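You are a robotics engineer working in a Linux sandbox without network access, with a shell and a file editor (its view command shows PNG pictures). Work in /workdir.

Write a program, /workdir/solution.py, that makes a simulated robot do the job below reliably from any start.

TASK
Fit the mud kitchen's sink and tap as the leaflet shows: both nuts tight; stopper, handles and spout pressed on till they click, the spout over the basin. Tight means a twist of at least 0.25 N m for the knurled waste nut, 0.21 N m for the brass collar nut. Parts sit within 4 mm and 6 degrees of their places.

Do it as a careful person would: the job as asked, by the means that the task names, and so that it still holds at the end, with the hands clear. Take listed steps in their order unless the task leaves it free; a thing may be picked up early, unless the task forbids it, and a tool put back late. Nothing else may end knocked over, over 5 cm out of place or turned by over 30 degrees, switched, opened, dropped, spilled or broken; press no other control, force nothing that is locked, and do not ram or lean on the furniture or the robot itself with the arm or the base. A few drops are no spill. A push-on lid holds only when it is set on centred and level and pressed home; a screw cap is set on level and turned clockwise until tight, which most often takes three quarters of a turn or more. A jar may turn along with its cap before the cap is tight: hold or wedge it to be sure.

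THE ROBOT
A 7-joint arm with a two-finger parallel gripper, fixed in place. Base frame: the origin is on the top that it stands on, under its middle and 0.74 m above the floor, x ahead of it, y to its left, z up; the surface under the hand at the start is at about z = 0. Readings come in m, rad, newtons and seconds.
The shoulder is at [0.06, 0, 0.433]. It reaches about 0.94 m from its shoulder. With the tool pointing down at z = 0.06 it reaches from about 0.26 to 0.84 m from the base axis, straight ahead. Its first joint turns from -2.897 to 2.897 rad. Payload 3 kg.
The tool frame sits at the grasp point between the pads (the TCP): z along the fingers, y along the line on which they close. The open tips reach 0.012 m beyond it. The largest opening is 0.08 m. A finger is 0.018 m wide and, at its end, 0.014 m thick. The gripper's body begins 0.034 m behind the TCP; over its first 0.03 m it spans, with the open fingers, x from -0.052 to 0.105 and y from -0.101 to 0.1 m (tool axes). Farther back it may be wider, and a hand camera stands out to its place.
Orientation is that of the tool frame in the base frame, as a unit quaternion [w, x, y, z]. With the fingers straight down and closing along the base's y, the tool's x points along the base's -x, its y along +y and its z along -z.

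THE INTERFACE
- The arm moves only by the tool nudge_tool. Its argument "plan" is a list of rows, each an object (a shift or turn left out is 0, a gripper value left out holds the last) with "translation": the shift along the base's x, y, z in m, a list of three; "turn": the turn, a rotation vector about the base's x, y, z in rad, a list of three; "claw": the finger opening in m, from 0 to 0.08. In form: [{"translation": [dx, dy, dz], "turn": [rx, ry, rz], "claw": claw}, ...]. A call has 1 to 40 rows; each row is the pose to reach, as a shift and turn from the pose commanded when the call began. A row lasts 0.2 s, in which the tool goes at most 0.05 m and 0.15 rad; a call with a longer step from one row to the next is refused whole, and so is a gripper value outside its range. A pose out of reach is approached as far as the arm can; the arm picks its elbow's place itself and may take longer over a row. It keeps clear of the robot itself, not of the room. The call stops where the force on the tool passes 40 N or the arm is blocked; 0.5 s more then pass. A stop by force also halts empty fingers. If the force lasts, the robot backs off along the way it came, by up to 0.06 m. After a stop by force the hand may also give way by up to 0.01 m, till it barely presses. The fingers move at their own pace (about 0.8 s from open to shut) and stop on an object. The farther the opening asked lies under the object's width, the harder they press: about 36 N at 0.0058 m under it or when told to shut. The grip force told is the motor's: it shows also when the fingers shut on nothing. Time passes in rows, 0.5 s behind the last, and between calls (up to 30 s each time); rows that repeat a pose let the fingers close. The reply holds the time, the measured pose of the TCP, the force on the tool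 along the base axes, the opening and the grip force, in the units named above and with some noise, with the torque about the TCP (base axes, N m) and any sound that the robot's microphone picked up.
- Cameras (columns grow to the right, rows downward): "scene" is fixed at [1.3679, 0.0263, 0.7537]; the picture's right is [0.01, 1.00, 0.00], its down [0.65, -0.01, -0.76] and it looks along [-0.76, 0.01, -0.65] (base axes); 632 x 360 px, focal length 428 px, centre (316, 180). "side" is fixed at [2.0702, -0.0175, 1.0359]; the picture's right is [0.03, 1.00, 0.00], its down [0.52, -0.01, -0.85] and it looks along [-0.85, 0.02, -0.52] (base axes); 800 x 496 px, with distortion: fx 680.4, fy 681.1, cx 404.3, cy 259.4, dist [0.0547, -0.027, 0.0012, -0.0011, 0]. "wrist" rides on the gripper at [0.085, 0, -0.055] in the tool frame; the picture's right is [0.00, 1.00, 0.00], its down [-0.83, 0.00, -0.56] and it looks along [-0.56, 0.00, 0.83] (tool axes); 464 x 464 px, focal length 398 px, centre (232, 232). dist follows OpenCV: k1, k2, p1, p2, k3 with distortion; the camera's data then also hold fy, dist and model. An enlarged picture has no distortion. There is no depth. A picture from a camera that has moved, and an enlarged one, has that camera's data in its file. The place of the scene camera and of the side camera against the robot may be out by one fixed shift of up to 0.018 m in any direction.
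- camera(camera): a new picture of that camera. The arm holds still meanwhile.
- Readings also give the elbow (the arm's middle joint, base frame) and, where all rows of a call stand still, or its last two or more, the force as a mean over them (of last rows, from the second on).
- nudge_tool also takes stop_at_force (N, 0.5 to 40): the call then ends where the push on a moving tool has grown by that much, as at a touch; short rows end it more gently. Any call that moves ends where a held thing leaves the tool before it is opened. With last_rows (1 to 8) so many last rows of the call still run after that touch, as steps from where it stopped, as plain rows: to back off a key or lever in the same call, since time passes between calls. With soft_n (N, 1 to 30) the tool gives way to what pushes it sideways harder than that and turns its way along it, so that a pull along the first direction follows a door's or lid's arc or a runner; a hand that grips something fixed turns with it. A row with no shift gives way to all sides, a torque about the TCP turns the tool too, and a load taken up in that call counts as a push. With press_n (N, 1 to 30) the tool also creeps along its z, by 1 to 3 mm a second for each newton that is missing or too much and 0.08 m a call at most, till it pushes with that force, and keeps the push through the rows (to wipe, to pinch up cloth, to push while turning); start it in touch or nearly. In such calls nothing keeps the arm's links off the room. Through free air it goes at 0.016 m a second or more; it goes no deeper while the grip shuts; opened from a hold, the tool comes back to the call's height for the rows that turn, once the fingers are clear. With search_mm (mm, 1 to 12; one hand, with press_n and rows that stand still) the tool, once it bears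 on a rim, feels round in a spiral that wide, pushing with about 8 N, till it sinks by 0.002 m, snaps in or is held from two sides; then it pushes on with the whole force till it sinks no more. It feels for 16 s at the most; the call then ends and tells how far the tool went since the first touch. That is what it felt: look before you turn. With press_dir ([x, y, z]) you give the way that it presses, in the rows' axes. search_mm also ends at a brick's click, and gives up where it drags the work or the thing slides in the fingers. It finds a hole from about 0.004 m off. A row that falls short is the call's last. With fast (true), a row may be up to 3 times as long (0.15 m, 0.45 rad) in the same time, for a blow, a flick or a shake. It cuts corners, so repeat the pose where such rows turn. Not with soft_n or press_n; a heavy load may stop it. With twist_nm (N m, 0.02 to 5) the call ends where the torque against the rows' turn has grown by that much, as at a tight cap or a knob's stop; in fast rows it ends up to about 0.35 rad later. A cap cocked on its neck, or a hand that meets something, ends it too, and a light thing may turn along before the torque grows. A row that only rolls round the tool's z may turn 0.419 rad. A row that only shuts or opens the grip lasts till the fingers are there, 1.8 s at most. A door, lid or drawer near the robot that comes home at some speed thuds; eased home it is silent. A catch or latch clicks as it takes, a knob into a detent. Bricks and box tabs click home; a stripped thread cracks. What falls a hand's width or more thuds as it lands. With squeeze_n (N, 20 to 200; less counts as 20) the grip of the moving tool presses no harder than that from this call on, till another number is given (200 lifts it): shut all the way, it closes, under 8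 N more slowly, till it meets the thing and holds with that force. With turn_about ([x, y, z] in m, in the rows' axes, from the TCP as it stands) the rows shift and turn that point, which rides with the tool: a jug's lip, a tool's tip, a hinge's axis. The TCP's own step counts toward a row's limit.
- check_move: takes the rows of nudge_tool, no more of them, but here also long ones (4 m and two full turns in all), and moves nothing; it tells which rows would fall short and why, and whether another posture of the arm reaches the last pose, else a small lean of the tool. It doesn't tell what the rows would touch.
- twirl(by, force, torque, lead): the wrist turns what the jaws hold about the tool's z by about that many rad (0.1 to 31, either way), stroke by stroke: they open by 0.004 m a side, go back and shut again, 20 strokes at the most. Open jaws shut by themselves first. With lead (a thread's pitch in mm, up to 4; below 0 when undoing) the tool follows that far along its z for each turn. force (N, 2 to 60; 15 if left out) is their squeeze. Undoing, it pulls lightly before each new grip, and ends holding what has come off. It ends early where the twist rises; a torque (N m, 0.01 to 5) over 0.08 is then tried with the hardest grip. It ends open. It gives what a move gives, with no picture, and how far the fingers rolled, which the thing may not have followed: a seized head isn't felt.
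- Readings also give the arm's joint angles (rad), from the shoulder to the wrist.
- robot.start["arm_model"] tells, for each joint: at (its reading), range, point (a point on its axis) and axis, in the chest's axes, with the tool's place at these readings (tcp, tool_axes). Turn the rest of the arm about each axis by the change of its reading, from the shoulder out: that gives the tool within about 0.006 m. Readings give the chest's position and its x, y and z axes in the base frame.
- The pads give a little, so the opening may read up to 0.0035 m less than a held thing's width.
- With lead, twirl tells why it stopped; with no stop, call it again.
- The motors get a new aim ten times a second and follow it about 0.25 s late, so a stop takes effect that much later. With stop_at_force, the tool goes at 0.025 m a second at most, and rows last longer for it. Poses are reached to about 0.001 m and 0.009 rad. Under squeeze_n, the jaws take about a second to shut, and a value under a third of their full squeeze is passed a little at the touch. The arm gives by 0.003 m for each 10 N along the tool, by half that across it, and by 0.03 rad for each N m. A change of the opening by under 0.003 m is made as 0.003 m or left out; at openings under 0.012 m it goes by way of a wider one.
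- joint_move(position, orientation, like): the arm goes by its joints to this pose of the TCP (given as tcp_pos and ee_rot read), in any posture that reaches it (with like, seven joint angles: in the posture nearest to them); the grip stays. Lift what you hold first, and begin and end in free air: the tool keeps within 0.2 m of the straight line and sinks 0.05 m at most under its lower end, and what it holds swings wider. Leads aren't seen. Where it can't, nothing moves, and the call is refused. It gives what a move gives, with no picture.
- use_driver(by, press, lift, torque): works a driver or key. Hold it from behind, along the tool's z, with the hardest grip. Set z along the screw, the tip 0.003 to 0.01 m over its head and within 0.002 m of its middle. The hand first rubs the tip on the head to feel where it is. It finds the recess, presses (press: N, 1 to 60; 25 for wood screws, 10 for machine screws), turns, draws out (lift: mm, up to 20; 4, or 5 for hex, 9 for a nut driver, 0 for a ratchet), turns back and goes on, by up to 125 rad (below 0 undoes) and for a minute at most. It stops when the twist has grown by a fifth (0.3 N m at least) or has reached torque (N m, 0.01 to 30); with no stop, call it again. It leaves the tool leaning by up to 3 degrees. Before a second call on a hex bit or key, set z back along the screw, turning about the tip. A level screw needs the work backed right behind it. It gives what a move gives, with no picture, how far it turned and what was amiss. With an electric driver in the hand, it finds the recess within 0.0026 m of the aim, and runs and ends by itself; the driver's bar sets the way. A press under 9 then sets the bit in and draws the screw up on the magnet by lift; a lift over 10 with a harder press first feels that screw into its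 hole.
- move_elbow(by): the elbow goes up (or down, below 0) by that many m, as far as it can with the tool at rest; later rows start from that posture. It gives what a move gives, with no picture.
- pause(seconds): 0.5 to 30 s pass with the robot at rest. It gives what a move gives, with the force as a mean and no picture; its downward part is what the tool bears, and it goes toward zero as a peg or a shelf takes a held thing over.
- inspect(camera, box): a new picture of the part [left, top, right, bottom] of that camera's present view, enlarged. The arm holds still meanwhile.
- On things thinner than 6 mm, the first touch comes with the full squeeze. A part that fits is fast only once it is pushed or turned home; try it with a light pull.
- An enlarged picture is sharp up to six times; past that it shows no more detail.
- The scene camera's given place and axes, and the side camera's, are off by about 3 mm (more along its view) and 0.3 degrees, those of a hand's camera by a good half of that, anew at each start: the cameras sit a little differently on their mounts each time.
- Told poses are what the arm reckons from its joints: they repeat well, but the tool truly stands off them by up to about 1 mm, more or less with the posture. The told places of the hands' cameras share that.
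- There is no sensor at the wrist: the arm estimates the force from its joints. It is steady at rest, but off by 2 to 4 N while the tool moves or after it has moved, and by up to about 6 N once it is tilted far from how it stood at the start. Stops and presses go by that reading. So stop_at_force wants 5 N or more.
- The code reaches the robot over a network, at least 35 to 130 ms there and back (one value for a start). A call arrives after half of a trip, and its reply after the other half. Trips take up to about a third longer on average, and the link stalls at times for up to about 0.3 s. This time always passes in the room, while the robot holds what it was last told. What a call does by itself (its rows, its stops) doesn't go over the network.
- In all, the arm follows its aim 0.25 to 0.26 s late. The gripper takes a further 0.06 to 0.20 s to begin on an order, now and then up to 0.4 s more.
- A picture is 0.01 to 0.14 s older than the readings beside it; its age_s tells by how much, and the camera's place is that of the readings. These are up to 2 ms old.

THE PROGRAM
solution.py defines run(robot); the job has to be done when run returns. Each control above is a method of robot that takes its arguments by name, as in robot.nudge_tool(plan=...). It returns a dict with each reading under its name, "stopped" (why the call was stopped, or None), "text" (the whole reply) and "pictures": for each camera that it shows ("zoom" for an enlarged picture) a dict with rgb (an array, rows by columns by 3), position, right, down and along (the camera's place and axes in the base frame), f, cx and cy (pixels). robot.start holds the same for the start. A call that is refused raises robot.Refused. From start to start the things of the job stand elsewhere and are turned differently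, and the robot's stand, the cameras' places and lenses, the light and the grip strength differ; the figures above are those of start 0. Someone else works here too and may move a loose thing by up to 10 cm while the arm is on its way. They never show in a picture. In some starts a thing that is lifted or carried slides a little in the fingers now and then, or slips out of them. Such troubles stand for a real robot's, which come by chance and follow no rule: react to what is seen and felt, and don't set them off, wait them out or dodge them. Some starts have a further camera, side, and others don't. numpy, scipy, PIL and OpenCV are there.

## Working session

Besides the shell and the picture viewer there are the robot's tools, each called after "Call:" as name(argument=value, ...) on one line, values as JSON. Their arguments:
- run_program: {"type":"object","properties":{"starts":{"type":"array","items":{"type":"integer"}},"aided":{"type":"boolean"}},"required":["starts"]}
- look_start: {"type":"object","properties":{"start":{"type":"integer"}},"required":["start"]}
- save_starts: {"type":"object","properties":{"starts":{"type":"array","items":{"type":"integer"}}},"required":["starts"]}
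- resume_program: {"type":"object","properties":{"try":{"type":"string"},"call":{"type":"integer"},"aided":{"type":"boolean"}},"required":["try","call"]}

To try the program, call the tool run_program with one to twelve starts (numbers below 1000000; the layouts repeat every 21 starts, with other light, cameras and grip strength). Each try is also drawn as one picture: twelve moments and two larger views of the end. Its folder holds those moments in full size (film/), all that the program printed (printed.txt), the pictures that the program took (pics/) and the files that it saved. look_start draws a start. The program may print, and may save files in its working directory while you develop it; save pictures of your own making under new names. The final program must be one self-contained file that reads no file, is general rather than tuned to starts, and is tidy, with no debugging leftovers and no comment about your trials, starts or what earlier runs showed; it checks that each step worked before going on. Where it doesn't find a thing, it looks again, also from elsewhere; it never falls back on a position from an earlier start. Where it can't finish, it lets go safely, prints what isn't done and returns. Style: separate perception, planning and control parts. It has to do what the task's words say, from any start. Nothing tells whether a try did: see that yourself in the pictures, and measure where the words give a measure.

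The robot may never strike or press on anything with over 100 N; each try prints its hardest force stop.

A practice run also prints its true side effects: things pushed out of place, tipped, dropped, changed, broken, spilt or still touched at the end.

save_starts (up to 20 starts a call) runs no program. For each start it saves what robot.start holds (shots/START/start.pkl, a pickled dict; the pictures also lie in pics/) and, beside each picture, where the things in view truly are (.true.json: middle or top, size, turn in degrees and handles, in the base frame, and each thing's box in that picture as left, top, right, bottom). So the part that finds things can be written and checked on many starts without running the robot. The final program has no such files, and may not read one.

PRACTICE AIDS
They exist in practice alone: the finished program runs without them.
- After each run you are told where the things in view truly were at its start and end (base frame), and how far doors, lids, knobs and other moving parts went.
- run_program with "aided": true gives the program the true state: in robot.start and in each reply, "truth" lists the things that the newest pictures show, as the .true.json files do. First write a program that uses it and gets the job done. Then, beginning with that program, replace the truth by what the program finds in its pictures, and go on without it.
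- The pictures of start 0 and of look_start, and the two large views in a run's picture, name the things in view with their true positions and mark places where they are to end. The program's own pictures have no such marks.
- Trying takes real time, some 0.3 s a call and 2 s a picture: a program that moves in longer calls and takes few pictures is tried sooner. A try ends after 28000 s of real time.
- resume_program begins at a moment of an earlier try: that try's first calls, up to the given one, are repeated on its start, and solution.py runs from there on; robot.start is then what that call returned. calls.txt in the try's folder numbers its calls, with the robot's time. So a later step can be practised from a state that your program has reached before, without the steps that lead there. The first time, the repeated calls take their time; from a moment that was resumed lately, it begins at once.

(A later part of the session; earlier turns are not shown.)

```bash
cd /workdir; cat src/c_perception.py; cat dev/t.sh dev/ev.sh dev/mk.sh dev/mk13.sh; ls dev
```

```text
# ======================================================================================
# Perception
# ======================================================================================

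def ramp(value, low, high):
    return np.clip((value - low) / (high - low), 0, 1)


class View:
    """A wrist picture with the tool's pose; `mount` is the camera's pose on the tool."""

    def __init__(self, picture, tool, opening, mount):
        self.rgb = picture["rgb"]
        self.focal, self.centre = picture["f"], np.array([picture["cx"], picture["cy"]])
        self.tool, self.opening, self.camera = tool, opening, tool @ mount
        self.size = np.array(self.rgb.shape[1::-1])
        self.tone = cv2.GaussianBlur(np.log(self.rgb.astype(np.float32) + 25), (0, 0), 0.7)

    def project(self, points, camera=None):
        camera = self.camera if camera is None else camera
        local = (points - place(camera)) @ camera[:3, :3]
        return self.centre + self.focal * local[..., :2] / np.maximum(local[..., 2:], MM)

    def holds(self, pixels, border=3):
        return ((pixels > border) & (pixels < self.size - border)).all(-1)

    def on_level(self, pixels, height):
        """The points at that height which the pixels show."""
        rays = np.insert((pixels - self.centre) / self.focal, 2, 1, axis=-1) @ self.camera[:3, :3].T
        return place(self.camera) + rays * (height - self.camera[2, 3]) / np.minimum(rays[..., 2:], -0.1)

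    def pixel_size(self, points):
        return norm(points - place(self.camera), axis=-1) / self.focal

    @staticmethod
    def sample(image, pixels):
        """The image's values at a two-dimensional array of pixel places."""
        return cv2.remap(image, (pixels - 0.5).astype(np.float32), None, cv2.INTER_LINEAR,
                         borderMode=cv2.BORDER_REPLICATE)

    def sees(self, points, solids):
        """Which of the points lie in the picture and are not hidden by solids or fingers."""
        rays = unit(place(self.camera) - points)
        steps = np.r_[0, 0.5, np.arange(2, 30, 2), np.arange(30, 150, 4)] * MM
        way = points[:, None] + steps[:, None] * rays[:, None]
        hidden = (distance_to(solids, way, MM) < -0.2 * MM).any(1)
        pixels = self.project(points)
        return self.holds(pixels) & ~hidden & (self.sample(self.finger_mask(), pixels[None])[0] < 0.1)

    def covered(self, solids, frame):
        """The pixels that the solids of a thing at that pose cover."""
        mask = np.zeros(self.rgb.shape[:2], np.uint8)
        for solid in solids:
            corners = carry(frame, solid.corners())
            if carry(inv(self.camera), corners)[:, 2].min() > 0:
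                cv2.fillConvexPoly(mask, cv2.convexHull(self.project(corners).clip(-9000, 9000).astype(np.int32)), 1)
        return cv2.dilate(mask, np.ones((5, 5))) > 0

    def foreign(self, things):
        """How much each pixel differs from the usual tone of the known thing that it shows, from 0 to 1."""
        tone = self.tone - 0.85 * self.tone.mean(-1, keepdims=True)
        result, left = np.ones(tone.shape[:2], np.float32), np.ones(tone.shape[:2], bool)
        for solids in sorted(things, key=lambda solids: -max(solid.corners()[:, 2].max() for solid in solids)):
            area = self.covered(solids, pose()) & left
            if area.any():
                result[area] = ramp(norm(tone[area] - np.median(tone[area], 0), axis=1), 0.1, 0.22)
                left &= ~area
        return result

    def finger_mask(self):
        return self.covered(finger_solids(self.opening), self.tool).astype(np.float32)

    def table_mask(self):
        """The pixels within the table's outline."""
        table = cv2.morphologyEx((self.colour("table") > 0.5).astype(np.uint8), cv2.MORPH_OPEN, np.ones((9, 9)))
        if table.any():
            cv2.fillConvexPoly(table, cv2.convexHull(cv2.findNonZero(table)), 1)
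        return table > 0

    def colour(self, name):
        """How well each pixel matches the named colour, from 0 to 1."""
        rgb = cv2.GaussianBlur(self.rgb.astype(np.float32), (0, 0), 0.6) + 8
        red, blue = np.log(rgb[..., 0] / rgb[..., 1]), np.log(rgb[..., 2] / rgb[..., 1])
        bright = rgb.max(-1)
        plain = ramp(red, -0.42, -0.22) * ramp(red, 0.4, 0.2) * ramp(np.abs(blue), 0.36, 0.2)
        return {
            "red": lambda: ramp(red, 0.45, 0.7),
            "blue": lambda: ramp(blue, 0.22, 0.42),
            "brass": lambda: ramp(blue, -0.2, -0.55) * ramp(red, 0.65, 0.45),
            "steel": lambda: plain * ramp(bright, 45, 75),
            "black": lambda: ramp(red, -0.45, -0.25) * ramp(red, 0.45, 0.25) * ramp(bright, 85, 60),
            "no table": lambda: 1 - self.colour("table"),
            "table": lambda: ramp(red, -0.2, -0.4) * ramp(blue, 0.36, 0.22),
        }[name]().astype(np.float32)


class Outline:
    """The edges of a shape that one view shows, when the shape stands about at a pose."""

    def __init__(self, shape, frame, view, screens=()):
        rows = np.vstack(shape.edges)
        points, ways, tube = rows[:, :3], rows[:, 3:6], rows[:, 6:]
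        side = tube * unit(np.cross(ways, points - place(inv(frame) @ view.camera)))
        both = tube[:, 0] > 0
        points = np.vstack([points + side, (points - side)[both]])
        ways = np.vstack([ways, ways[both]])
        seen = view.sees(carry(frame, points), shape.solids_at(frame) + list(screens))
        self.view, self.points, self.ways = view, points[seen], ways[seen]

    def __len__(self):
        return len(self.points)

    def pixels(self, frame):
        return self.view.project(carry(frame, self.points))

    def normals(self, frame):
        along = unit(self.view.project(carry(frame, self.points + 0.1 * MM * self.ways)) - self.pixels(frame))
        return along[..., ::-1] * (-1, 1)

    def strength(self, frames, gap):
        """How clearly each point lies on an edge (0 to 1), for each of a stack of poses."""
        pixels, normals = self.pixels(frames), gap * self.normals(frames)
        step = norm(self.view.sample(self.view.tone, pixels + normals)
                    - self.view.sample(self.view.tone, pixels - normals), axis=-1)
        return step ** 2 / (step ** 2 + EDGE_STEP ** 2)

    def match(self, frame, reach):
        """For each point the best edge within `reach` pixels: its place, normal and weight."""
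        pixels, normals = self.pixels(frame), self.normals(frame)
        offsets = np.arange(-reach - 2, reach + 2.1, 0.5)
        profile = self.view.sample(self.view.tone, pixels[:, None] + offsets[:, None] * normals[:, None])
        slope = 6 * norm(gaussian_filter1d(profile, 1.2, axis=1, order=1, mode="nearest"), axis=-1)
        peaks = (slope[:, 1:-1] > slope[:, :-2]) & (slope[:, 1:-1] >= slope[:, 2:])
        merit = peaks * np.sqrt(slope[:, 1:-1]) * np.exp(-(offsets[1:-1] / reach) ** 2)
        rows, best = np.arange(len(self)), merit.argmax(1) + 1
        left, peak, right = (slope[rows, best + k] for k in (-1, 0, 1))
        offset = offsets[best] + (0.25 * (left - right) / np.minimum(left - 2 * peak + right, -1e-6)).clip(-0.5, 0.5)
        weight = peaks[rows, best - 1] * peak ** 2 / (peak ** 2 + EDGE_STEP ** 2)
        return pixels + offset[:, None] * normals, normals, weight


EDGE_STEP = 0.15          # the change of log colour across an edge that counts as half clear
DOUBT = 0.04              # a pose away from the expected one has to fit better by this much


def outlines_of(shape, frame, views, screens=()):
    return [outline for view in views if len(outline := Outline(shape, frame, view, screens)) >= 12]


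def moved(frame, pivot, change):
    """The frame after a shift and a turn (six numbers) in the pivot's axes, about its origin."""
    return pivot @ pose(change[:3], change[3:]) @ inv(pivot) @ frame


def refine(shape, frame, views, leeway, pivot, screens=(), reaches=(6, 4, 2.5, 2)):
    """Draws the shape's edges onto the pictures' edges.

    `leeway` says how far it may well shift and turn in the pivot's axes. Returns the pose
    and the share of its edges that the pictures bear out."""
    leeway = np.asarray(leeway, float)
    free = np.flatnonzero(leeway)
    scaled, support = np.zeros(len(free)), 0.0

    def frame_at(values):
        change = np.zeros(6)
        change[free] = values * leeway[free]
        return moved(frame, pivot, change)

    outlines = outlines_of(shape, frame, views, screens)
    if not outlines:
        return frame, 0.0
    for reach in reaches:
        found = [outline.match(frame_at(scaled), reach) for outline in outlines]
        targets, normals, weights = (np.concatenate(column) for column in zip(*found))

        def misses(values):
            pixels = np.concatenate([outline.pixels(frame_at(values)) for outline in outlines])
            return ((pixels - targets) * normals).sum(1)

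        slopes = np.array([(misses(scaled + 0.01 * e) - misses(scaled)) / 0.01 for e in np.eye(len(free))])
        for _ in range(3):
            miss = misses(scaled)
            trust = weights / (1 + (miss / (0.4 * reach)) ** 2) ** 2 * 30 * len(outlines) / len(miss)
            scaled = scaled - np.linalg.solve((slopes * trust) @ slopes.T + np.eye(len(free)),
                                              (slopes * trust) @ miss + scaled)
        support = np.mean(weights * ramp(np.abs(misses(scaled)), 2.5, 1.2))
    return frame_at(scaled), support


def climb(merit, frames, pivot, spread, shares, tries=50):
    """Moves each of the poses uphill by random steps about the pivot, which is given in their frame.

    The steps are the spread times one share after another. Returns the poses, the best first."""
    random, rows = np.random.default_rng(0), np.arange(len(frames))
    for share in shares:
        steps = random.normal(size=(tries, 6)) * spread * share
        steps[0] = 0
        tried = frames[:, None] @ (pivot @ poses(steps) @ inv(pivot))
        merits = merit(tried.reshape(-1, 4, 4), share).reshape(-1, tries)
        frames = tried[rows, merits.argmax(1)]
    return frames[np.argsort(-merits.max(1))]


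def distinct(frames, alike, count):
    """The first few of the poses of which no two are alike."""
    chosen = []
    for frame in frames:
        if not any(alike(frame, other) for other in chosen):
            chosen.append(frame)
        if len(chosen) == count:
            break
    return np.array(chosen)


def fit(shape, frame, views, leeway, pivot=None, screens=(), search=None):
    """Like `refine`, after a search among the poses out to `search` either way. A round thing is not spun."""
    pivot = level(place(frame), yaw_of(frame)) if pivot is None else pivot
    shows = np.r_[1.0, 1, 1, (np.abs(frame[:3, 2] @ pivot[:3, :3]) < 0.85) | bool(shape.period)]
    leeway, search = shows * leeway, shows * (leeway if search is None else search)
    outlines = outlines_of(shape, frame, views, screens)
    if not outlines:
        return frame, 0.0
    points = outlines[0].points
    pixel = outlines[0].view.pixel_size(carry(frame, points.mean(0)))[0]
    frames = pivot @ poses(np.random.default_rng(0).uniform(-search, search, (2000, 6))) @ inv(pivot) @ frame
    span = np.median(norm(outlines[0].pixels(frames) - outlines[0].pixels(frame), axis=-1))

    def merit(stack, share):
        return sum(outline.strength(stack, np.clip(share * span, 1.2, 5)).mean(1) for outline in outlines)

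    def alike(first, second):
        return norm(carry(first, points) - carry(second, points), axis=1).mean() < 2 * pixel

    frames = distinct(frames[np.argsort(-merit(frames, 0.2))], alike, 12)
    frames = climb(merit, frames, inv(frame) @ pivot, search, np.geomspace(0.2, 0.02, 8))
    unmoved, support = refine(shape, frame, views, leeway, pivot, screens, (3, 2.5, 2))
    results = [refine(shape, start, views, leeway, pivot, screens, (3, 2.5, 2))
               for start in distinct(frames, alike, 4)]
    best, most = max(results, key=lambda result: result[1])
    if most < support + DOUBT:
        return unmoved, support
    return refine(shape, best, views, leeway, pivot, screens, (2.5, 2))
cd /workdir; sed -n "/===== ${2:-gasket}/,/===== ${3:-zzz}/p" runs/$1/say.txt | sed 's/  */ /g; s/\[ /[/g; s/confirm //; s/array//g; s/stopped in row/STOP/; s/the force on the tool changed by as much as was asked; the commanded.*//; s/q3.*q5 [-0-9.]*//; s/(the readings are from after.*//; s/stop_at_force/saf/; s/nudge //' | cut -c1-140 | grep -v -e File -e '~~~'
cd /workdir; for d in runs/$1_start${2:-*}; do echo "---- $d"; awk '/=====/{p=$2$3} /^#|^EV|stray|set down|Error|press_dir|limit at|blocked/{print p": "$0}' $d/say.txt | sed 's/  */ /g; s/\[ /[/g; s/q3.*q5 [-0-9.]*//; s/; trying again//; s/; the commanded.*//; s/(the readings.*//; s/stop_at_force/saf/; s/the force on the tool passed its//; s/stopped in //g' | grep -v -e 'is fitted' -e '# dropped' -e 'not in the fingers' | cut -c1-150; done
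cd /workdir; sh dev/build.sh; cat dev/prog.py dev/harness.py dev/$1.py > solution.py; python -c "import ast;ast.parse(open('solution.py').read())"
cd /workdir; sh dev/build.sh; (cat dev/prog.py dev/harness.py; echo "K=$2; REC='/workdir/runs/$1/calls.pkl'"; cat dev/e13.py) > solution.py
W0.npy
W6.npy
build.sh
c6.npy
dbg.py
e1.py
e10.py
e11.py
e12.py
e13.py
e14.py
e15.py
e2.py
e3.py
e4.py
e5.py
e6.py
e7.py
e8.py
e9.py
ed.py
ev.sh
final.py
final.sh
gasket.pkl
harness.py
hold.pkl
kin1.py
last.sh
lib0.py
lib1.py
m1.py
m10.py
m11.py
m2.py
m3.py
m4.py
m5.py
m6.py
m7.py
m8.py
m9.py
mk.sh
mk13.sh
mk6.sh
mont.py
mount0.npy
mount6.npy
n1.py
n10.py
n11.py
n2.py
n3.py
n4.py
n5.py
n6.py
n7.py
n8.py
n9.py
notes.pkl
ov.py
p1.py
p2.py
p3.py
p4.py
p5.py
p6.py
p7.py
plan_all.py
prog.py
q1.py
q10.py
q11.py
q12.py
q13.py
q14.py
q15.py
q16.py
q17.py
q18.py
q19.py
q2.py
q20.py
q21.py
q22.py
q23.py
q24.py
q25.py
q26.py
q27.py
q28.py
q29.py
q3.py
q30.py
q31.py
q32.py
q33.py
q34.py
q35.py
q36.py
q37.py
q38.py
q39.py
q4.py
q5.py
q6.py
q7.py
q8.py
q9.py
r1.py
r2.py
rp.py
s.sh
s1.py
s2.py
s3.py
s4.py
s5.py
s6.py
s7.py
s8.py
say.txt
scenes.pkl
seal.pkl
stray_43_12.pkl
sum.sh
t.sh
util.py
vis0.py
```

```bash
cd /workdir; sh dev/t.sh 068_start56 spout | head -120; cat dev/harness.py dev/r1.py dev/ov.py dev/util.py dev/e13.py
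```

```text
===== spout
 376 4 t900 [372.5 279.7 248.8] F [0.6, 0.9, 1.1] w 0.0499 
 377 26 t906 [47.7 290.6 166.4] F [-0.8, 1.6, 4.0] w 0.0499 
 378 joint 0 t908 [48. 291. 166.2] F [1.0, 1.5, 3.6] w 0.0499 
* 380 spout sup 0.77 col 0.96 [-4.2 255.8 10.4] d [0.9 -1.7 0. ] r [0. 0. -0.006]
 381 3 t910 [48.6 277.4 149.2] F [0.7, 1.4, 3.2] w 0.0499 
 382 8 {'saf': 10} t913 [47.4 254.2 116.1] F [1.2, 1.2, 2.4] w 0.0499 
* 384 spout sup 0.72 col 0.82 [-2.6 256.1 10.4] d [1.6 0.3 0. ] r [-0. 0. 0.001]
 385 1 t915 [48.8 255.5 116.6] F [0.4, -0.5, 2.6] w 0.0499 
 386 4 t917 [48.8 255.5 116.7] F [1.4, 0.0, 2.6] w 0.0147 
 387 6 t919 [48.7 255. 156.5] F [1.4, 1.1, 1.4] w 0.0147 
* 389 spout sup 0.81 col 1.00 [-3.3 255.3 50.8] d [-0.4 -0.4 0.6] r [-0.004 0.002 -0.015]
 390 17 t926 [369. 359.3 292.3] F [1.0, -0.3, -0.3] w 0.0147 
 391 joint 0 t927 [368.7 359.3 293. ] F [1.6, -0.1, -0.6] w 0.0147 
 392 11 t930 [448.4 344.8 273.3] F [0.4, -0.5, 1.4] w 0.0147 
* 394 spout sup 0.83 col 1.00 [449. 294.7 166.5] d [-1.6 -0.5 0.4] r [-0. 0.014 0.003]
 395 1 {'saf': 7} t933 [447.5 345.3 270.1] F [1.5, 0.3, 0.8] w 0.0147 
 396 1 {'saf': 7} t934 [447.8 345.4 266.6] F [1.7, 0.0, 0.1] w 0.0147 
 397 1 {'saf': 7} t934 [447.8 345.6 263.4] F [0.9, 0.5, -1.2] w 0.0147 
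 398 1 {'saf': 7} t935 [447.8 345.5 260.1] F [1.6, 0.0, -0.1] w 0.0147 
 399 6 {'saf': 7} t936 [448.3 345.8 257.9] F [1.0, -0.7, -0.5] w 0.0147  STOP 3: 
 400 4 {'press_n': 10, 'search_mm': 5, 'press_dir': [0, 0, -1]} t952 [447.8 348.3 207.1] F [2.0, 0.4, 1.4] w 0.0147  the tool went since the
* 400 set on spout 107.8827 [-12.594 -0.535 -28.117]
# the spout does not go onto its seat; trying again
 401 9 {'saf': 28} t954 [448.2 348.2 246.9] F [1.5, 0.1, 0.9] w 0.0147 
* 403 spout sup 0.80 col 1.00 [436.9 268.3 159.7] d [-17.7 12.4 9.7] r [0.056 0.177 -0.121]
 404 8 t958 [446.9 345.1 274.6] F [1.0, 0.9, -1.3] w 0.0147 
* 406 spout sup 0.53 col 1.00 [442.3 322. 157.4] d [25. 5.9 -8.9] r [0.074 -0.225 0.094]
 407 2 {'saf': 7} t961 [448.1 345.1 271.2] F [1.9, -0.5, -1.6] w 0.0147 
 408 1 {'saf': 7} t962 [448.2 345.7 267.7] F [1.5, 0.3, 0.3] w 0.0147 
 409 1 {'saf': 7} t963 [447.4 346.1 264.9] F [2.5, -0.3, 0.8] w 0.0147 
 410 1 {'saf': 7} t964 [448.3 345.7 261.7] F [0.9, -0.2, -0.3] w 0.0147 
 411 6 {'saf': 7} t966 [448.6 346.1 237.9] F [1.5, 0.5, 0.0] w 0.0147 
* 411 set on spout 128.4401 [0.85 0.146 -7.56 ]
 412 4 t967 [448.6 346.3 247.9] F [1.7, 1.1, -0.6] w 0.0448 
 413 10 {'saf': 15} t970 [416.6 346. 286. ] F [1.4, 0.0, 1.3] w 0.0448 
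 414 40 t979 [449.3 301.8 300.9] F [1.2, 1.5, 0.1] w 0.0498 
 415 20 t983 [449.7 299.2 291.2] F [0.8, 0.9, 0.4] w 0.0498 
 416 joint 0 t984 [449.5 299.3 291.3] F [0.9, 1.0, 0.6] w 0.0498 
 417 1 t985 [449.6 298.8 271.7] F [1.2, -0.1, -0.3] w 0.0498 
* 419 spout sup 0.43 col 0.99 [446.6 296.3 124.5] d [-1.6 1.6 -4. ] r [0.002 -0.01 -0.076]
 420 2 t988 [448.2 296.4 267.8] F [0.0, 1.3, -0.9] w 0.0498 
* 422 spout sup 0.55 col 0.99 [446.1 294.2 121.8] d [-2.1 0.3 -2.7] r [-0.021 -0.014 0.056]
 423 1 t990 [444.5 292.5 264.8] F [-0.1, 0.7, 0.1] w 0.0498 
* 425 spout sup 0.54 col 0.98 [445.5 294.3 121.5] d [0. 0.6 -0.3] r [0.012 0. 0.023]
 426 3 t993 [445.4 291.9 243.8] F [0.2, 1.9, 1.5] w 0.0498 
 427 9 {'saf': 10} t996 [445.8 293.6 204.1] F [-0.7, -0.2, -0.9] w 0.0498 
* 429 spout sup 0.49 col 0.59 [445.5 294.4 121.8] d [0.1 -0.1 0.3] r [0.001 0.001 0.001]
 430 4 t999 [445.8 293.5 204.1] F [-0.6, 0.0, -0.9] w 0.0 
# the spout is not in the fingers; trying again
 431 9 {'saf': 28} t1002 [445.4 293.5 244.2] F [0.5, 0.6, -1.4] w 0.0 
 432 15 t1005 [367. 297. 387.8] F [1.0, 0.3, 2.4] w 0.0794 
* 434 spout sup 0.41 col 0.88 [449.5 297.1 141.3] d [0.1 -1. 6.1] r [-0.012 -0.003 -0.004]
* 434 inspect spout [0.001 0.007 0.012]
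 435 4 t1009 [367. 297.1 387.7] F [1.0, 0.3, 2.1] w 0.0502 
 436 13 t1012 [438.8 301. 301. ] F [-0.6, 0.9, 0.0] w 0.0502 
 437 4 t1014 [449.3 299. 284.1] F [0.3, 1.1, -0.2] w 0.0502 
* 439 spout sup 0.50 col 0.99 [445.7 290.4 141.3] d [-6.7 3.7 0. ] r [0. -0. 0.03]
 440 1 t1016 [444.8 292.1 284.2] F [-0.5, 0.6, 0.5] w 0.0502 
* 442 spout sup 0.49 col 1.00 [445.8 284.3 141.3] d [-6.1 0.1 0. ] r [0. -0. 0.027]
 443 1 t1019 [444.9 285.6 283.9] F [-0.4, 1.7, 0.9] w 0.0502 
* 445 spout sup 0.51 col 0.99 [447. 281.2 141.3] d [-3.1 -1. 0. ] r [-0. 0. -0.027]
 446 3 t1022 [446.3 282.3 264.2] F [0.3, 0.9, 0.6] w 0.0502 
 447 9 {'saf': 10} t1024 [446.9 282.7 224.5] F [-0.4, 1.8, 1.8] w 0.0502 
* 449 spout sup 0.53 col 0.63 [445.4 279.2 141.3] d [-2. 1.6 0. ] r [0. -0. 0.017]
 450 1 t1026 [445.1 281.4 224.6] F [-0.2, 1.1, 0.9] w 0.0502 
 451 4 t1028 [445.1 281.4 224.5] F [0.9, 0.1, 0.1] w 0.0 
# the spout is not in the fingers; trying again
 452 8 {'saf': 28} t1030 [444.6 281. 264.1] F [0.2, 0.7, -1.0] w 0.0 
 453 15 t1034 [367.4 298. 387.5] F [-0.3, 1.0, -1.3] w 0.08 
* 455 spout sup 0.46 col 0.89 [448.1 292.2 140.7] d [-4.8 0.4 5.5] r [0.005 0.016 -0.019]
* 455 inspect spout [0.005 0.006 0.019]
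 456 4 t1038 [367.5 298. 387.4] F [-0.3, 1.0, -1.3] w 0.0499 
 457 13 t1041 [438.7 298.9 301.1] F [0.6, 1.1, 0.5] w 0.0499 
 458 4 t1042 [449.8 295.5 283.4] F [0.4, 0.6, -0.1] w 0.0499 
* 460 spout sup 0.48 col 0.98 [445. 283.6 140.7] d [-8.7 2.9 -0.2] r [-0.001 0.001 0.048]
 461 1 t1045 [445.7 288.9 283.8] F [0.3, 0.6, 0.7] w 0.0499 
* 463 spout sup 0.53 col 0.98 [447.2 281.2 140.7] d [-2.4 -2.1 -0. ] r [0.001 -0.001 -0.081]
 464 3 t1048 [448.5 285.8 264. ] F [1.3, 1.6, 0.2] w 0.0499 
 465 8 {'saf': 10} t1050 [448.3 285.1 224.1] F [0.2, 0.0, 0.6] w 0.0499 
* 467 spout sup 0.57 col 0.55 [447.5 276.3 140.7] d [-4.9 -0.6 -0.1] r [-0. 0. 0.013]
 468 2 t1052 [448.4 279.7 222.8] F [1.0, 1.9, 0.4] w 0.0499 
 469 4 t1054 [448.4 280. 222.8] F [-0.2, 1.5, -0.3] w 0.0 
# the spout is not in the fingers; trying again
 470 8 {'saf': 28} t1057 [448.1 279.4 263.6] F [-1.1, 0.3, -0.8] w 0.0 
 471 14 t1060 [367.2 297.6 387.1] F [0.7, 1.0, -0.1] w 0.0798 
* 473 spout sup 0.44 col 0.89 [449.2 292.4 140.3] d [-4.6 -0.7 5.1] r [0.002 0.011 -0.015]
* 473 inspect spout [0.005 0.006 0.015]
 474 4 t1064 [367.4 297.6 387.1] F [0.9, 1.2, 0.0] w 0.0498 
 475 13 t1067 [439.3 298.4 300.2] F [0.1, -0.2, -0.5] w 0.0498 
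 476 4 t1069 [450.3 295.5 283.5] F [0.7, 0.6, -0.5] w 0.0498 
* 478 spout sup 0.51 col 0.98 [450.8 288.9 140.3] d [-3.5 -1.7 -0. ] r [-0. 0. 0.001]
 479 3 t1071 [451.7 292.1 263.2] F [1.0, -0.1, 0.6] w 0.0498 
 480 8 {'saf': 10} t1074 [451.6 291.8 223.3] F [0.2, 0.9, -0.4] w 0.0498 
* 482 spout sup 0.44 col 0.62 [450.3 287.2 140.3] d [-1.7 0.5 -0. ] r [0. -0. -0.02]
 483 1 t1076 [450.9 290.2 223. ] F [-0.2, -0.1, -0.1] w 0.0498 
 484 4 t1078 [450.9 289.9 223.4] F [-0.2, 0.6, -0.8] w 0.0 
# the spout is not in the fingers; trying again
 485 8 {'saf': 28} t1080 [450.8 289.9 263.7] F [-0.4, 1.2, -0.5] w 0.0 
 486 14 t1084 [367.7 297.3 386.7] F [0.2, 0.0, -1.1] w 0.0797 
* 488 spout sup 0.45 col 0.89 [448.2 291.8 140.1] d [-5.2 0.3 4.8] r [0.018 0.013 -0.011]
* 488 inspect spout [0.005 0.006 0.022]
 489 4 t1087 [367.6 297.2 386.9] F [0.6, 0.1, -1.8] w 0.0498 
 490 13 t1091 [440.7 298.9 299.8] F [0.0, 0.3, 0.0] w 0.0498 
 491 4 t1092 [452. 296.3 283.8] F [-0.7, 2.0, 0.6] w 0.0498 
* 493 spout sup 0.50 col 1.00 [445.7 288.6 140.1] d [-3.2 2.4 -0.1] r [-0. 0.001 0.023]
 494 1 t1095 [448.5 292.7 282.1] F [0.0, 0.8, -0.2] w 0.0498 
* 496 spout sup 0.45 col 1.00 [445.6 289. 140.1] d [0.4 0.1 0. ] r [-0. 0. 0.015]
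 497 3 t1097 [448.5 292.8 262. ] F [-0.2, -0.5, -0.6] w 0.0498 
 498 8 {'saf': 10} t1100 [447. 292. 222.2] F [0.7, 0.0, 0.0] w 0.0498 
* 500 spout sup 0.46 col 0.66 [444.7 285.7 140.1] d [-3.3 1. -0.1] r [-0. 0. 0.011]
 501 1 t1102 [446.7 289. 222.8] F [0.2, 0.9, -0.4] w 0.0498 
 502 4 t1104 [446.6 288.6 223.3] F [1.4, 2.3, 0.0] w 0.0 
# the spout is not in the fingers; trying again
 503 8 {'saf': 28} t1106 [445.9 288.5 262.6] F [2.3, 1.5, -0.8] w 0.0 
 504 15 t1110 [368.1 298. 388.3] F [0.8, 0.5, 0.9] w 0.08 
* 506 spout sup 0.43 col 0.88 [445.2 291.4 132.2] d [-5.6 3.2 -3.1] r [-0.001 -0.008 -0.001]
* 506 inspect spout [0.006 -0.002 0.008]
 507 4 t1114 [368.1 298.1 388.1] F [0.7, 0.5, 0.9] w 0.0499 
 508 13 t1117 [436. 294.9 292.4] F [-0.3, 1.3, 0.5] w 0.0499 


import pickle as _pk
def say(*a):
    with open('say.txt','a') as f: print(*a,file=f)
np.set_printoptions(precision=3,suppress=True,linewidth=220)
class Tap:
    """records every call; replays an earlier record first if given"""
    def __init__(s,robot,replay=None,upto=0):
        s.r=robot; s.Refused=robot.Refused if robot else RuntimeError; s.log=[]; s.old=[]; s.start=robot.start if robot else None
        if replay:
            d=_pk.load(open(replay,'rb')); s.start=d['start']; s.old=d['calls'][:upto]
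    def __getattr__(s,name):
        def f(**k):
            n=len(s.log)
            if n<len(s.old):
                nm,k0,r=s.old[n]
                assert nm==name,(n,nm,name)
                k=k0
            else:
                try: r=getattr(s.r,name)(**k)
                except s.Refused as e: r=e
            s.log.append((name,k,r))
            if isinstance(r,Exception): say(n+1,name,'REFUSED',r); raise r
            if 'tcp_pos' in r and name!='pause':
                known=('clock','tcp_pos','ee_rot','wrist_force','moment','gripper_width','grasp_force','joint angles','elbow','chest position','chest axes',"joints allow a turn about the tool's z of",'mean force','stops so far')
                extra=[l[:160] for l in r['text'].split('\n') if l.split(':')[0] not in known]
                say('  ',n+1,name[:5],len(k.get('plan',[])),{a:b for a,b in k.items() if a not in('plan','like','position','orientation')} or '','t%.0f'%r['clock'],np.round(np.array(r['tcp_pos'])*1e3,1),'F',r['wrist_force'],'w',r['gripper_width'],'q3 %.2f q5 %.2f'%(r['joint angles'][2],r['joint angles'][4]),*extra)
            return r
        return f
    def save(s): _pk.dump(dict(start=s.start,calls=s.log),open('calls.pkl','wb'))
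NOTES=[]; TAP=[None]
def _p(f): return np.round(place(f)*1e3,1)
def note(kind,*a):
    n=len(TAP[0].log) if TAP[0] else 0
    if kind=='confirm':
        name,sup,col,f,old,pivot,vs=a; R=(old if pivot is None else pivot)[:3,:3]
        NOTES.append((n,name,f,[v.camera for v in vs]))
        say('*',n,'confirm',name,'sup %.2f col %.2f'%(sup,col),_p(f),'d',np.round((place(f)-place(old))@R*1e3,1),'r',np.round(turn_between(old,f)@R,3))
    elif kind=='search': say('*',n,'search',a[0],'%.2f'%a[1],None if a[2] is None else (_p(a[2]),round(float(np.degrees(yaw_of(a[2]))))))
    elif kind=='stray':
        nm,m,f,vs=a
        if f is not None: NOTES.append((n,nm,f,[v.camera for v in vs])); say('*',n,'stray',nm,'%.2f'%m,'mid',np.round(spot(f,*SHAPES[nm].ball[0])*1e3,1),'tilt %.0f'%np.degrees(np.arccos(np.clip(f[2,2],-1,1))),TRUTH(nm))
        else: say('*',n,'stray',nm,'none',TRUTH(nm))
    elif kind=='local': NOTES.append((n,'worktop',a[1],[a[3].camera])); say('*',n,'local %.2f'%a[0],np.round(place(inv(a[2])@a[1])*1e3,2))
    elif kind=='calibrated': say('*',n,'W',_p(a[0]),np.degrees(turn_between(np.eye(4),a[0])),'mount',_p(a[1])); NOTES.append((n,'calib',a[0],a[1]))
    elif kind=='leaflet': say('*',n,'leaflet %.2f'%a[0],_p(a[1]))
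    else: say('*',n,kind,*[np.round(x,4) if isinstance(x,(float,tuple,np.ndarray)) else x for x in a])
def devrun(robot,body,replay=None,upto=0):
    import traceback,time,builtins
    tap=TAP[0]=Tap(robot,replay,upto); t=time.time()
    globals()['print']=lambda *a,**k: builtins.print(*a,**k) if k else say('#',*a)
    try: body(tap)
    except Exception: say(traceback.format_exc())
    finally:
        say('real time %.0f'%(time.time()-t)); tap.save(); _pk.dump(NOTES,open('notes.pkl','wb'))

def resumed(tap,done):
    """survey from the record, then go on from the present state"""
    f=Fitter(tap); f.survey(); tap.old=[]; f.hand.reading=tap.r.start; f.hand.aim=f.hand.tool
    for n in done: f.scene.parts[n]=f.scene.seat(n)
    return f

TN={'basin':'small steel basin','seal':'red waste seal','waste nut':'knurled waste nut','stopper':'black sink stopper','gasket':'black tap gasket','bridge':'chrome tap bridge','collar nut':'brass collar nut','red handle':'red tap handle','blue handle':'blue tap handle','spout':'swan neck spout'}
def TRUTH(nm):
    for _,_,r in TAP[0].log[::-1][:3]:
        tt=r.get('truth') if isinstance(r,dict) else None
        if tt:
            tt=tt['things'] if isinstance(tt,dict) else tt
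            e=[x for x in tt if x['name']==TN[nm]]
            if e: return 'true %s tilt %s'%(np.round(np.array(e[0]['centre'])*1e3).tolist(),e[0]['tilt'])
    return ''

def hand_now(tap,rec):
    """a Hand for a resumed run"""
    now=tap.start; tap.start=_pk.load(open(rec,'rb'))['start']; h=Hand(tap); h.reading=now; h.aim=h.tool; return h
_run=run
_inst=Fitter.install
def _install(s,name): say('=====',name); _inst(s,name)
Fitter.install=_install
def body(tap): _run(tap)
def run(robot): devrun(robot,body)
"""ov.py run start call[:name][:z] ... : overlays of the noted fits"""
from util import *
import os
r,n=int(sys.argv[1]),int(sys.argv[2]); N=pickle.load(open(f'/workdir/runs/{r:03d}_start{n}/notes.pkl','rb'))
Vs={v.n:v for v in views(r,n)}; ims=[]
for a in sys.argv[3:]:
    zoom=a.endswith('z'); raw=a.startswith('r'); c=int(a.strip('zr')); v=Vs[c]; items=[]
    for e in N:
        if e[0]==c and e[1]!='calib':
            v.camera=e[3][-1]; items.append((WORKTOP if e[1]=='worktop' else SHAPES[e[1]],e[2]))
    crop=(v.project(spot(items[0][1],z=items[0][0].top/2)),120) if zoom and items else None
    im=overlay(v,[] if raw else items,1,crop); cv2.putText(im,a,(5,20),0,0.6,(255,0,255),2); ims.append(im)
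sheet(ims,min(4,len(ims)),0.85 if len(ims)>3 else 1)
import sys,pickle,glob,json; sys.path.insert(0,'/workdir/dev')
import numpy as np, cv2
from prog import *
from vis0 import sheet
np.set_printoptions(precision=2,suppress=True,linewidth=200)
def L(r,n=6): return pickle.load(open(f'/workdir/runs/{r:03d}_start{n}/log.pkl','rb'))
def truth0(n):
    T={}
    for f in glob.glob(f'/workdir/shots/{n}/pics/*.true.json'):
        for t in json.load(open(f))['things']: T[t['name']]=t
    return T
ca=unit(np.array([-0.5625,0,0.8268])); M0=np.eye(4); M0[:3,:3]=np.c_[[0,1,0],np.cross(ca,[0,1,0]),ca]; M0[:3,3]=[.085,0,-.055]
C6=np.array([1.41,0.59,0.48,2.89,1.17,0.63])*1e-3
M6=np.load('/workdir/dev/mount6.npy')
def V(e,M=M6):
    T=np.eye(4); T[:3,:3]=e['R']; T[:3,3]=e['p']; return View(e['pic'],T,e['w'],M)
def overlay(view,items,scale=1,crop=None,screens=()):
    im=view.rgb.copy(); o=np.zeros(2)
    if crop is not None:
        c,h=crop; o=np.clip(np.round(c-h),0,464-2*h).astype(int); im=im[o[1]:o[1]+2*h,o[0]:o[0]+2*h]; scale=scale*232/h
    im=cv2.resize(im,None,fx=scale,fy=scale,interpolation=cv2.INTER_CUBIC)
    for sh,T in items:
        ol=Outline(sh,T,view,screens)
        for u in (ol.pixels(T)-o)*scale-0.5: cv2.circle(im,tuple(np.round(u*16).astype(int).tolist()),14,(255,255,0),-1,cv2.LINE_AA,4)
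    return im
TN={'basin':'small steel basin','seal':'red waste seal','waste nut':'knurled waste nut','stopper':'black sink stopper','gasket':'black tap gasket','bridge':'chrome tap bridge','collar nut':'brass collar nut','red handle':'red tap handle','blue handle':'blue tap handle','spout':'swan neck spout'}
def true_pose(T,name):
    t=T[TN[name]]
    if name=='spout':
        g=T['black tap gasket']; u=heading(np.radians(t['yaw']+90))
        if (np.array(t['centre'])-g['centre'])@u<0: u=-u
        return level([*(np.array(t['centre'])+u*0.0405)[:2],0.01],np.arctan2(-u[1],-u[0]))
    return level([*t['centre'][:2],t['foot_top_z'][0]],np.radians(t['yaw']))
class _U(pickle.Unpickler):
    def find_class(s,m,n): return RuntimeError if n=='Refused' else super().find_class(m,n)
def calls(r,n): return _U(open(f'/workdir/runs/{r:03d}_start{n}/calls.pkl','rb')).load()
def told_mount(start):
    p=start['pictures']['wrist']; return inv(tool_pose(start))@pose(p['position'],Rotation.from_matrix(np.c_[p['right'],p['down'],p['along']]).as_rotvec())
def views(r,n,M=None):
    d=calls(r,n); out=[]; last=d['start']; M=told_mount(last) if M is None else M
    for i,(name,k,rep) in enumerate(d['calls']):
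        if isinstance(rep,Exception): continue
        if 'tcp_pos' in rep: last=rep
        for cam,p in rep.get('pictures',{}).items():
            if cam in('wrist','zoom'): v=View(p,tool_pose(last),last['gripper_width'],M); v.n=i+1; out.append(v)
    return out
def body(tap):
    f=resumed(tap,list(PARTS)[:K]); say('=====',list(PARTS)[K]); f.install(list(PARTS)[K])
def run(robot): devrun(robot,body,REC,60)
```

```bash
cd /workdir; for n in basin seal "waste nut" stopper gasket bridge "collar nut" "red handle" "blue handle" spout; do echo "$n: $(cat runs/06[0-8]_start*/say.txt runs/05*_start*/say.txt | grep -v '^#' | grep "confirm $n sup" | sed 's/.*sup //' | awk '{b=int($1*20); h[b]++} END{for(i=4;i<20;i++) printf "%.2f:%d ", i/20, h[i]}')"; done; grep -H "confirm spout sup 0.[3-6]" runs/06*_start*/say.txt runs/05*_start*/say.txt | grep -v 068_start56 | sed 's/  */ /g' | cut -c1-160 | head -60
```

```text
basin: 0.20:1 0.25:0 0.30:0 0.35:0 0.40:0 0.45:0 0.50:0 0.55:5 0.60:20 0.65:21 0.70:34 0.75:85 0.80:135 0.85:95 0.90:28 0.95:0 
seal: 0.20:1 0.25:0 0.30:0 0.35:0 0.40:0 0.45:0 0.50:0 0.55:1 0.60:3 0.65:14 0.70:36 0.75:77 0.80:115 0.85:139 0.90:80 0.95:9 
waste nut: 0.20:0 0.25:0 0.30:0 0.35:0 0.40:0 0.45:0 0.50:0 0.55:0 0.60:0 0.65:0 0.70:1 0.75:20 0.80:85 0.85:227 0.90:149 0.95:0 
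stopper: 0.20:0 0.25:0 0.30:0 0.35:0 0.40:1 0.45:0 0.50:6 0.55:25 0.60:64 0.65:101 0.70:112 0.75:108 0.80:75 0.85:37 0.90:4 0.95:0 
gasket: 0.20:1 0.25:0 0.30:0 0.35:0 0.40:1 0.45:2 0.50:3 0.55:4 0.60:4 0.65:2 0.70:15 0.75:59 0.80:228 0.85:179 0.90:94 0.95:87 
bridge: 0.20:2 0.25:0 0.30:1 0.35:0 0.40:0 0.45:0 0.50:1 0.55:0 0.60:0 0.65:1 0.70:1 0.75:5 0.80:42 0.85:157 0.90:178 0.95:25 
collar nut: 0.20:0 0.25:0 0.30:0 0.35:0 0.40:1 0.45:0 0.50:1 0.55:4 0.60:10 0.65:2 0.70:2 0.75:12 0.80:24 0.85:127 0.90:249 0.95:21 
red handle: 0.20:0 0.25:0 0.30:0 0.35:0 0.40:0 0.45:4 0.50:3 0.55:17 0.60:61 0.65:75 0.70:105 0.75:77 0.80:16 0.85:1 0.90:1 0.95:0 
blue handle: 0.20:0 0.25:0 0.30:0 0.35:0 0.40:0 0.45:1 0.50:9 0.55:64 0.60:88 0.65:85 0.70:70 0.75:24 0.80:16 0.85:5 0.90:0 0.95:0 
spout: 0.20:0 0.25:0 0.30:0 0.35:0 0.40:13 0.45:31 0.50:46 0.55:13 0.60:6 0.65:17 0.70:52 0.75:159 0.80:213 0.85:88 0.90:9 0.95:2 
runs/065_start36/say.txt:* 375 confirm spout sup 0.62 col 0.91 [185.1 152.3 10.4] d [ 0. -0.3 0. ] r [ 0. -0. -0.002]
runs/065_start43/say.txt:* 406 confirm spout sup 0.69 col 1.00 [ 298.8 -350.1 135. ] d [ 0.7 -0.3 0.7] r [0.003 0.016 0.012]
runs/068_start48/say.txt:* 386 confirm spout sup 0.69 col 0.80 [259.1 52.3 10.4] d [-0.2 2.8 -0. ] r [-0. 0. 0.008]
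runs/068_start48/say.txt:* 390 confirm spout sup 0.66 col 0.80 [259.2 52.7 10.4] d [-0.4 0. -0. ] r [-0. -0. 0.003]
runs/068_start54/say.txt:* 473 confirm spout sup 0.66 col 0.65 [ 0.9 294.3 39.3] d [-0.5 0.1 0.3] r [ 0. 0.003 -0.001]
runs/068_start54/say.txt:* 477 confirm spout sup 0.55 col 0.66 [ 2.9 294.5 39.3] d [ 2. -0.1 0. ] r [-0.002 -0.027 0.009]
runs/068_start54/say.txt:* 483 confirm spout sup 0.49 col 0.69 [ 3.4 294.7 119.9] d [ 0. -0. -0.1] r [0.001 0.001 0.001]
runs/052_start0/say.txt:* 669 confirm spout sup 0.62 col 0.77 [375.1 170.5 9.4] d [1. 2.7 0. ] r [ 0. 0. -0.012]
runs/052_start0/say.txt:* 852 confirm spout sup 0.67 col 0.78 [448.9 388.6 11. ] d [1.1 1.2 0. ] r [-0. 0. -0.016]
runs/052_start0/say.txt:* 856 confirm spout sup 0.66 col 0.79 [449. 388.5 11. ] d [0.1 0.1 0. ] r [-0. -0. 0.003]
runs/052_start4/say.txt:* 592 confirm spout sup 0.66 col 0.66 [ 393.1 -186.5 13.3] d [ 2.1 -0.6 0. ] r [-0. 0. 0.007]
runs/052_start4/say.txt:* 596 confirm spout sup 0.60 col 0.61 [ 393.5 -187.4 13.3] d [ 0.8 -0.6 0. ] r [-0. -0. 0.019]
runs/052_start4/say.txt:* 600 confirm spout sup 0.69 col 0.95 [ 400.1 -191.8 45.2] d [-4.1 -8.3 6.4] r [ 0.143 0.022 -0.032]
runs/052_start4/say.txt:* 604 confirm spout sup 0.69 col 0.95 [ 295.4 -402.8 165.7] d [-3.7 -7.4 5.9] r [ 0.112 0.008 -0.023]
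runs/054_start10/say.txt:* 401 confirm spout sup 0.53 col 1.00 [451.1 295.1 123.6] d [-2.1 -1.3 -5.3] r [ 0.03 -0.014 -0.179]
runs/054_start10/say.txt:* 404 confirm spout sup 0.53 col 0.99 [451.2 292.8 123.6] d [-2.3 -0.5 0. ] r [ 0. -0. 0.014]
runs/054_start10/say.txt:* 408 confirm spout sup 0.50 col 0.51 [451.3 293. 123.6] d [ 0.3 -0.1 0. ] r [0. 0. 0.]
runs/054_start10/say.txt:* 413 confirm spout sup 0.52 col 1.00 [447. 291. 128.7] d [-6.6 3.2 -6.5] r [0.008 0.001 0. ]
runs/054_start10/say.txt:* 418 confirm spout sup 0.53 col 1.00 [446.9 290.8 128.7] d [-0.2 0.1 0. ] r [-0. -0. -0.003]
runs/054_start10/say.txt:* 422 confirm spout sup 0.51 col 0.50 [446.5 291.4 128.7] d [0.6 0.3 0. ] r [-0. -0. -0.]
runs/054_start10/say.txt:* 427 confirm spout sup 0.48 col 1.00 [452.3 292.3 127.9] d [-5.3 -2.2 -7.2] r [ 0.001 -0.002 0.003]
runs/054_start10/say.txt:* 432 confirm spout sup 0.56 col 1.00 [450.1 287.5 127.9] d [-4.8 2.3 0. ] r [-0. 0. -0.068]
runs/054_start10/say.txt:* 435 confirm spout sup 0.52 col 1.00 [450. 287.4 127.9] d [-0.1 0.1 0. ] r [-0. 0. 0.002]
runs/054_start10/say.txt:* 439 confirm spout sup 0.51 col 0.49 [447.2 285.8 127.9] d [-1.8 2.7 0. ] r [-0. 0. -0.011]
runs/054_start10/say.txt:* 445 confirm spout sup 0.49 col 1.00 [452.9 292.6 133.9] d [-5. -2.8 -1.3] r [0.013 0.003 0.031]
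runs/054_start10/say.txt:* 450 confirm spout sup 0.50 col 1.00 [452.6 292.9 133.9] d [0.4 0.3 0. ] r [ 0. 0. -0.001]
runs/054_start10/say.txt:* 454 confirm spout sup 0.51 col 0.54 [452.2 292.1 133.9] d [-0.9 0.4 0. ] r [0. 0. 0.01]
runs/054_start10/say.txt:* 459 confirm spout sup 0.49 col 1.00 [447.5 292.1 133.6] d [-5.5 2.6 -1.5] r [ 0.013 0.006 -0.001]
runs/054_start10/say.txt:* 464 confirm spout sup 0.50 col 1.00 [447.5 292.6 133.6] d [ 0.4 -0. 0. ] r [ 0. -0. -0.007]
runs/054_start10/say.txt:* 468 confirm spout sup 0.48 col 0.52 [446.7 289.4 133.6] d [-3.1 0.8 0. ] r [-0. 0. 0.008]
runs/054_start10/say.txt:* 474 confirm spout sup 0.57 col 1.00 [447.1 292.9 125.2] d [-4.7 3. -9.9] r [ 0. -0.009 -0.002]
runs/054_start10/say.txt:* 479 confirm spout sup 0.56 col 1.00 [446.9 292.7 125.2] d [-0.2 0.2 0. ] r [ 0. -0. -0.004]
runs/054_start10/say.txt:* 483 confirm spout sup 0.53 col 0.50 [446.7 292.5 125.2] d [-0.2 0.2 0. ] r [ 0. 0. -0.]
runs/054_start10/say.txt:* 488 confirm spout sup 0.49 col 1.00 [448.4 292.9 133.1] d [-4.7 1.7 -2.1] r [0.008 0.012 0.005]
runs/054_start10/say.txt:* 493 confirm spout sup 0.57 col 1.00 [449.4 285.7 133.1] d [-7.2 -1. 0. ] r [-0. -0. -0.036]
runs/054_start10/say.txt:* 496 confirm spout sup 0.54 col 1.00 [446.9 289.9 133.1] d [4.1 2.7 0. ] r [-0. 0. -0.007]
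runs/054_start10/say.txt:* 499 confirm spout sup 0.50 col 1.00 [446.7 289.8 133.1] d [-0.1 0.2 0. ] r [ 0. -0. -0.012]
runs/054_start10/say.txt:* 503 confirm spout sup 0.46 col 0.50 [446.2 289.6 133.1] d [-0.2 0.5 0. ] r [-0. 0. 0.]
runs/054_start10/say.txt:* 508 confirm spout sup 0.48 col 1.00 [452.1 291.9 134.5] d [-5.7 -1.9 -0.6] r [-0.002 0.004 0.018]
runs/054_start10/say.txt:* 513 confirm spout sup 0.53 col 1.00 [452.3 288.8 134.5] d [-3. -0.2 0. ] r [ 0. -0. -0.061]
runs/054_start10/say.txt:* 517 confirm spout sup 0.46 col 0.57 [453.6 286.1 134.5] d [-2.7 -1.4 0. ] r [-0. 0. -0.015]
runs/054_start10/say.txt:* 523 confirm spout sup 0.50 col 1.00 [452.5 292.6 133.4] d [-5. -2.4 -1.7] r [0.013 0.008 0.004]
runs/054_start10/say.txt:* 528 confirm spout sup 0.53 col 1.00 [449.7 285.8 133.4] d [-6.8 2.8 0. ] r [-0. 0. -0.033]
runs/054_start10/say.txt:* 531 confirm spout sup 0.51 col 1.00 [449.6 285.6 133.4] d [-0.2 0.1 0. ] r [-0. 0. 0.006]
runs/054_start10/say.txt:* 535 confirm spout sup 0.52 col 0.49 [448.5 283.7 133.4] d [-2. 1. 0.] r [-0. 0. 0.023]
runs/054_start10/say.txt:* 541 confirm spout sup 0.49 col 1.00 [452.3 292.9 132.6] d [-4.6 -2.2 -2.6] r [0.008 0.004 0.005]
runs/054_start10/say.txt:* 546 confirm spout sup 0.54 col 1.00 [452.1 289.3 132.6] d [-3.6 0.2 0. ] r [ 0. 0. -0.052]
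runs/054_start10/say.txt:* 550 confirm spout sup 0.42 col 0.53 [452.3 289.6 132.6] d [ 0.3 -0.1 0. ] r [ 0. 0. -0.]
runs/054_start11/say.txt:* 699 confirm spout sup 0.68 col 0.68 [ 70.7 220.5 14. ] d [ 0.5 -0.6 0. ] r [-0. 0. 0.005]
runs/054_start11/say.txt:* 703 confirm spout sup 0.56 col 0.72 [ 72.1 222. 14. ] d [-0.2 2. 0. ] r [0. 0. 0.003]
runs/054_start11/say.txt:* 708 confirm spout sup 0.52 col 0.92 [ 77.7 215.9 30.8] d [-14.3 -11.8 14.7] r [ 0.139 -0.156 -0.034]
runs/054_start11/say.txt:* 734 confirm spout sup 0.69 col 0.81 [ 26.5 318.6 26.7] d [-1.3 -0.2 0. ] r [-0. -0. -0.022]
runs/054_start11/say.txt:* 753 confirm spout sup 0.65 col 1.00 [447.3 297.9 191.5] d [3.3 1. 2.9] r [ 0.018 0.066 -0.021]
runs/054_start11/say.txt:* 796 confirm spout sup 0.63 col 0.97 [131. 590.4 51.7] d [-6.5 1.5 -0.8] r [ 0.038 -0.071 -0.016]
runs/054_start11/say.txt:* 801 confirm spout sup 0.57 col 1.00 [431.5 299.2 169.5] d [ 1.7 -0.4 14.4] r [0.009 0.127 0.004]
runs/054_start11/say.txt:* 813 confirm spout sup 0.64 col 1.00 [437.7 293.8 169.4] d [ 3.8 -1.6 6.7] r [-0.005 0.068 0.023]
runs/054_start2/say.txt:* 392 confirm spout sup 0.67 col 0.96 [263.7 78.5 10.4] d [-0. -0. 0.] r [ 0. -0. -0.004]
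runs/055_start10/say.txt:* 476 confirm spout sup 0.69 col 0.77 [220.9 594.6 12.9] d [-0.3 0. -0. ] r [0. 0.001 0. ]
runs/055_start5/say.txt:* 412 confirm spout sup 0.69 col 1.00 [167. 223.9 50.1] d [ 0.2 -0.5 -0. ] r [ 0.001 -0.003 0.003]
runs/055_start7/say.txt:* 467 confirm spout sup 0.67 col 1.00 [164.5 214.1 10.4] d [ 0.1 -0.3 0. ] r [-0. -0. 0.003]
```

```bash
cd /workdir/dev; python ov.py 68 56 389 394 403 406
```

```text
(no output)
```

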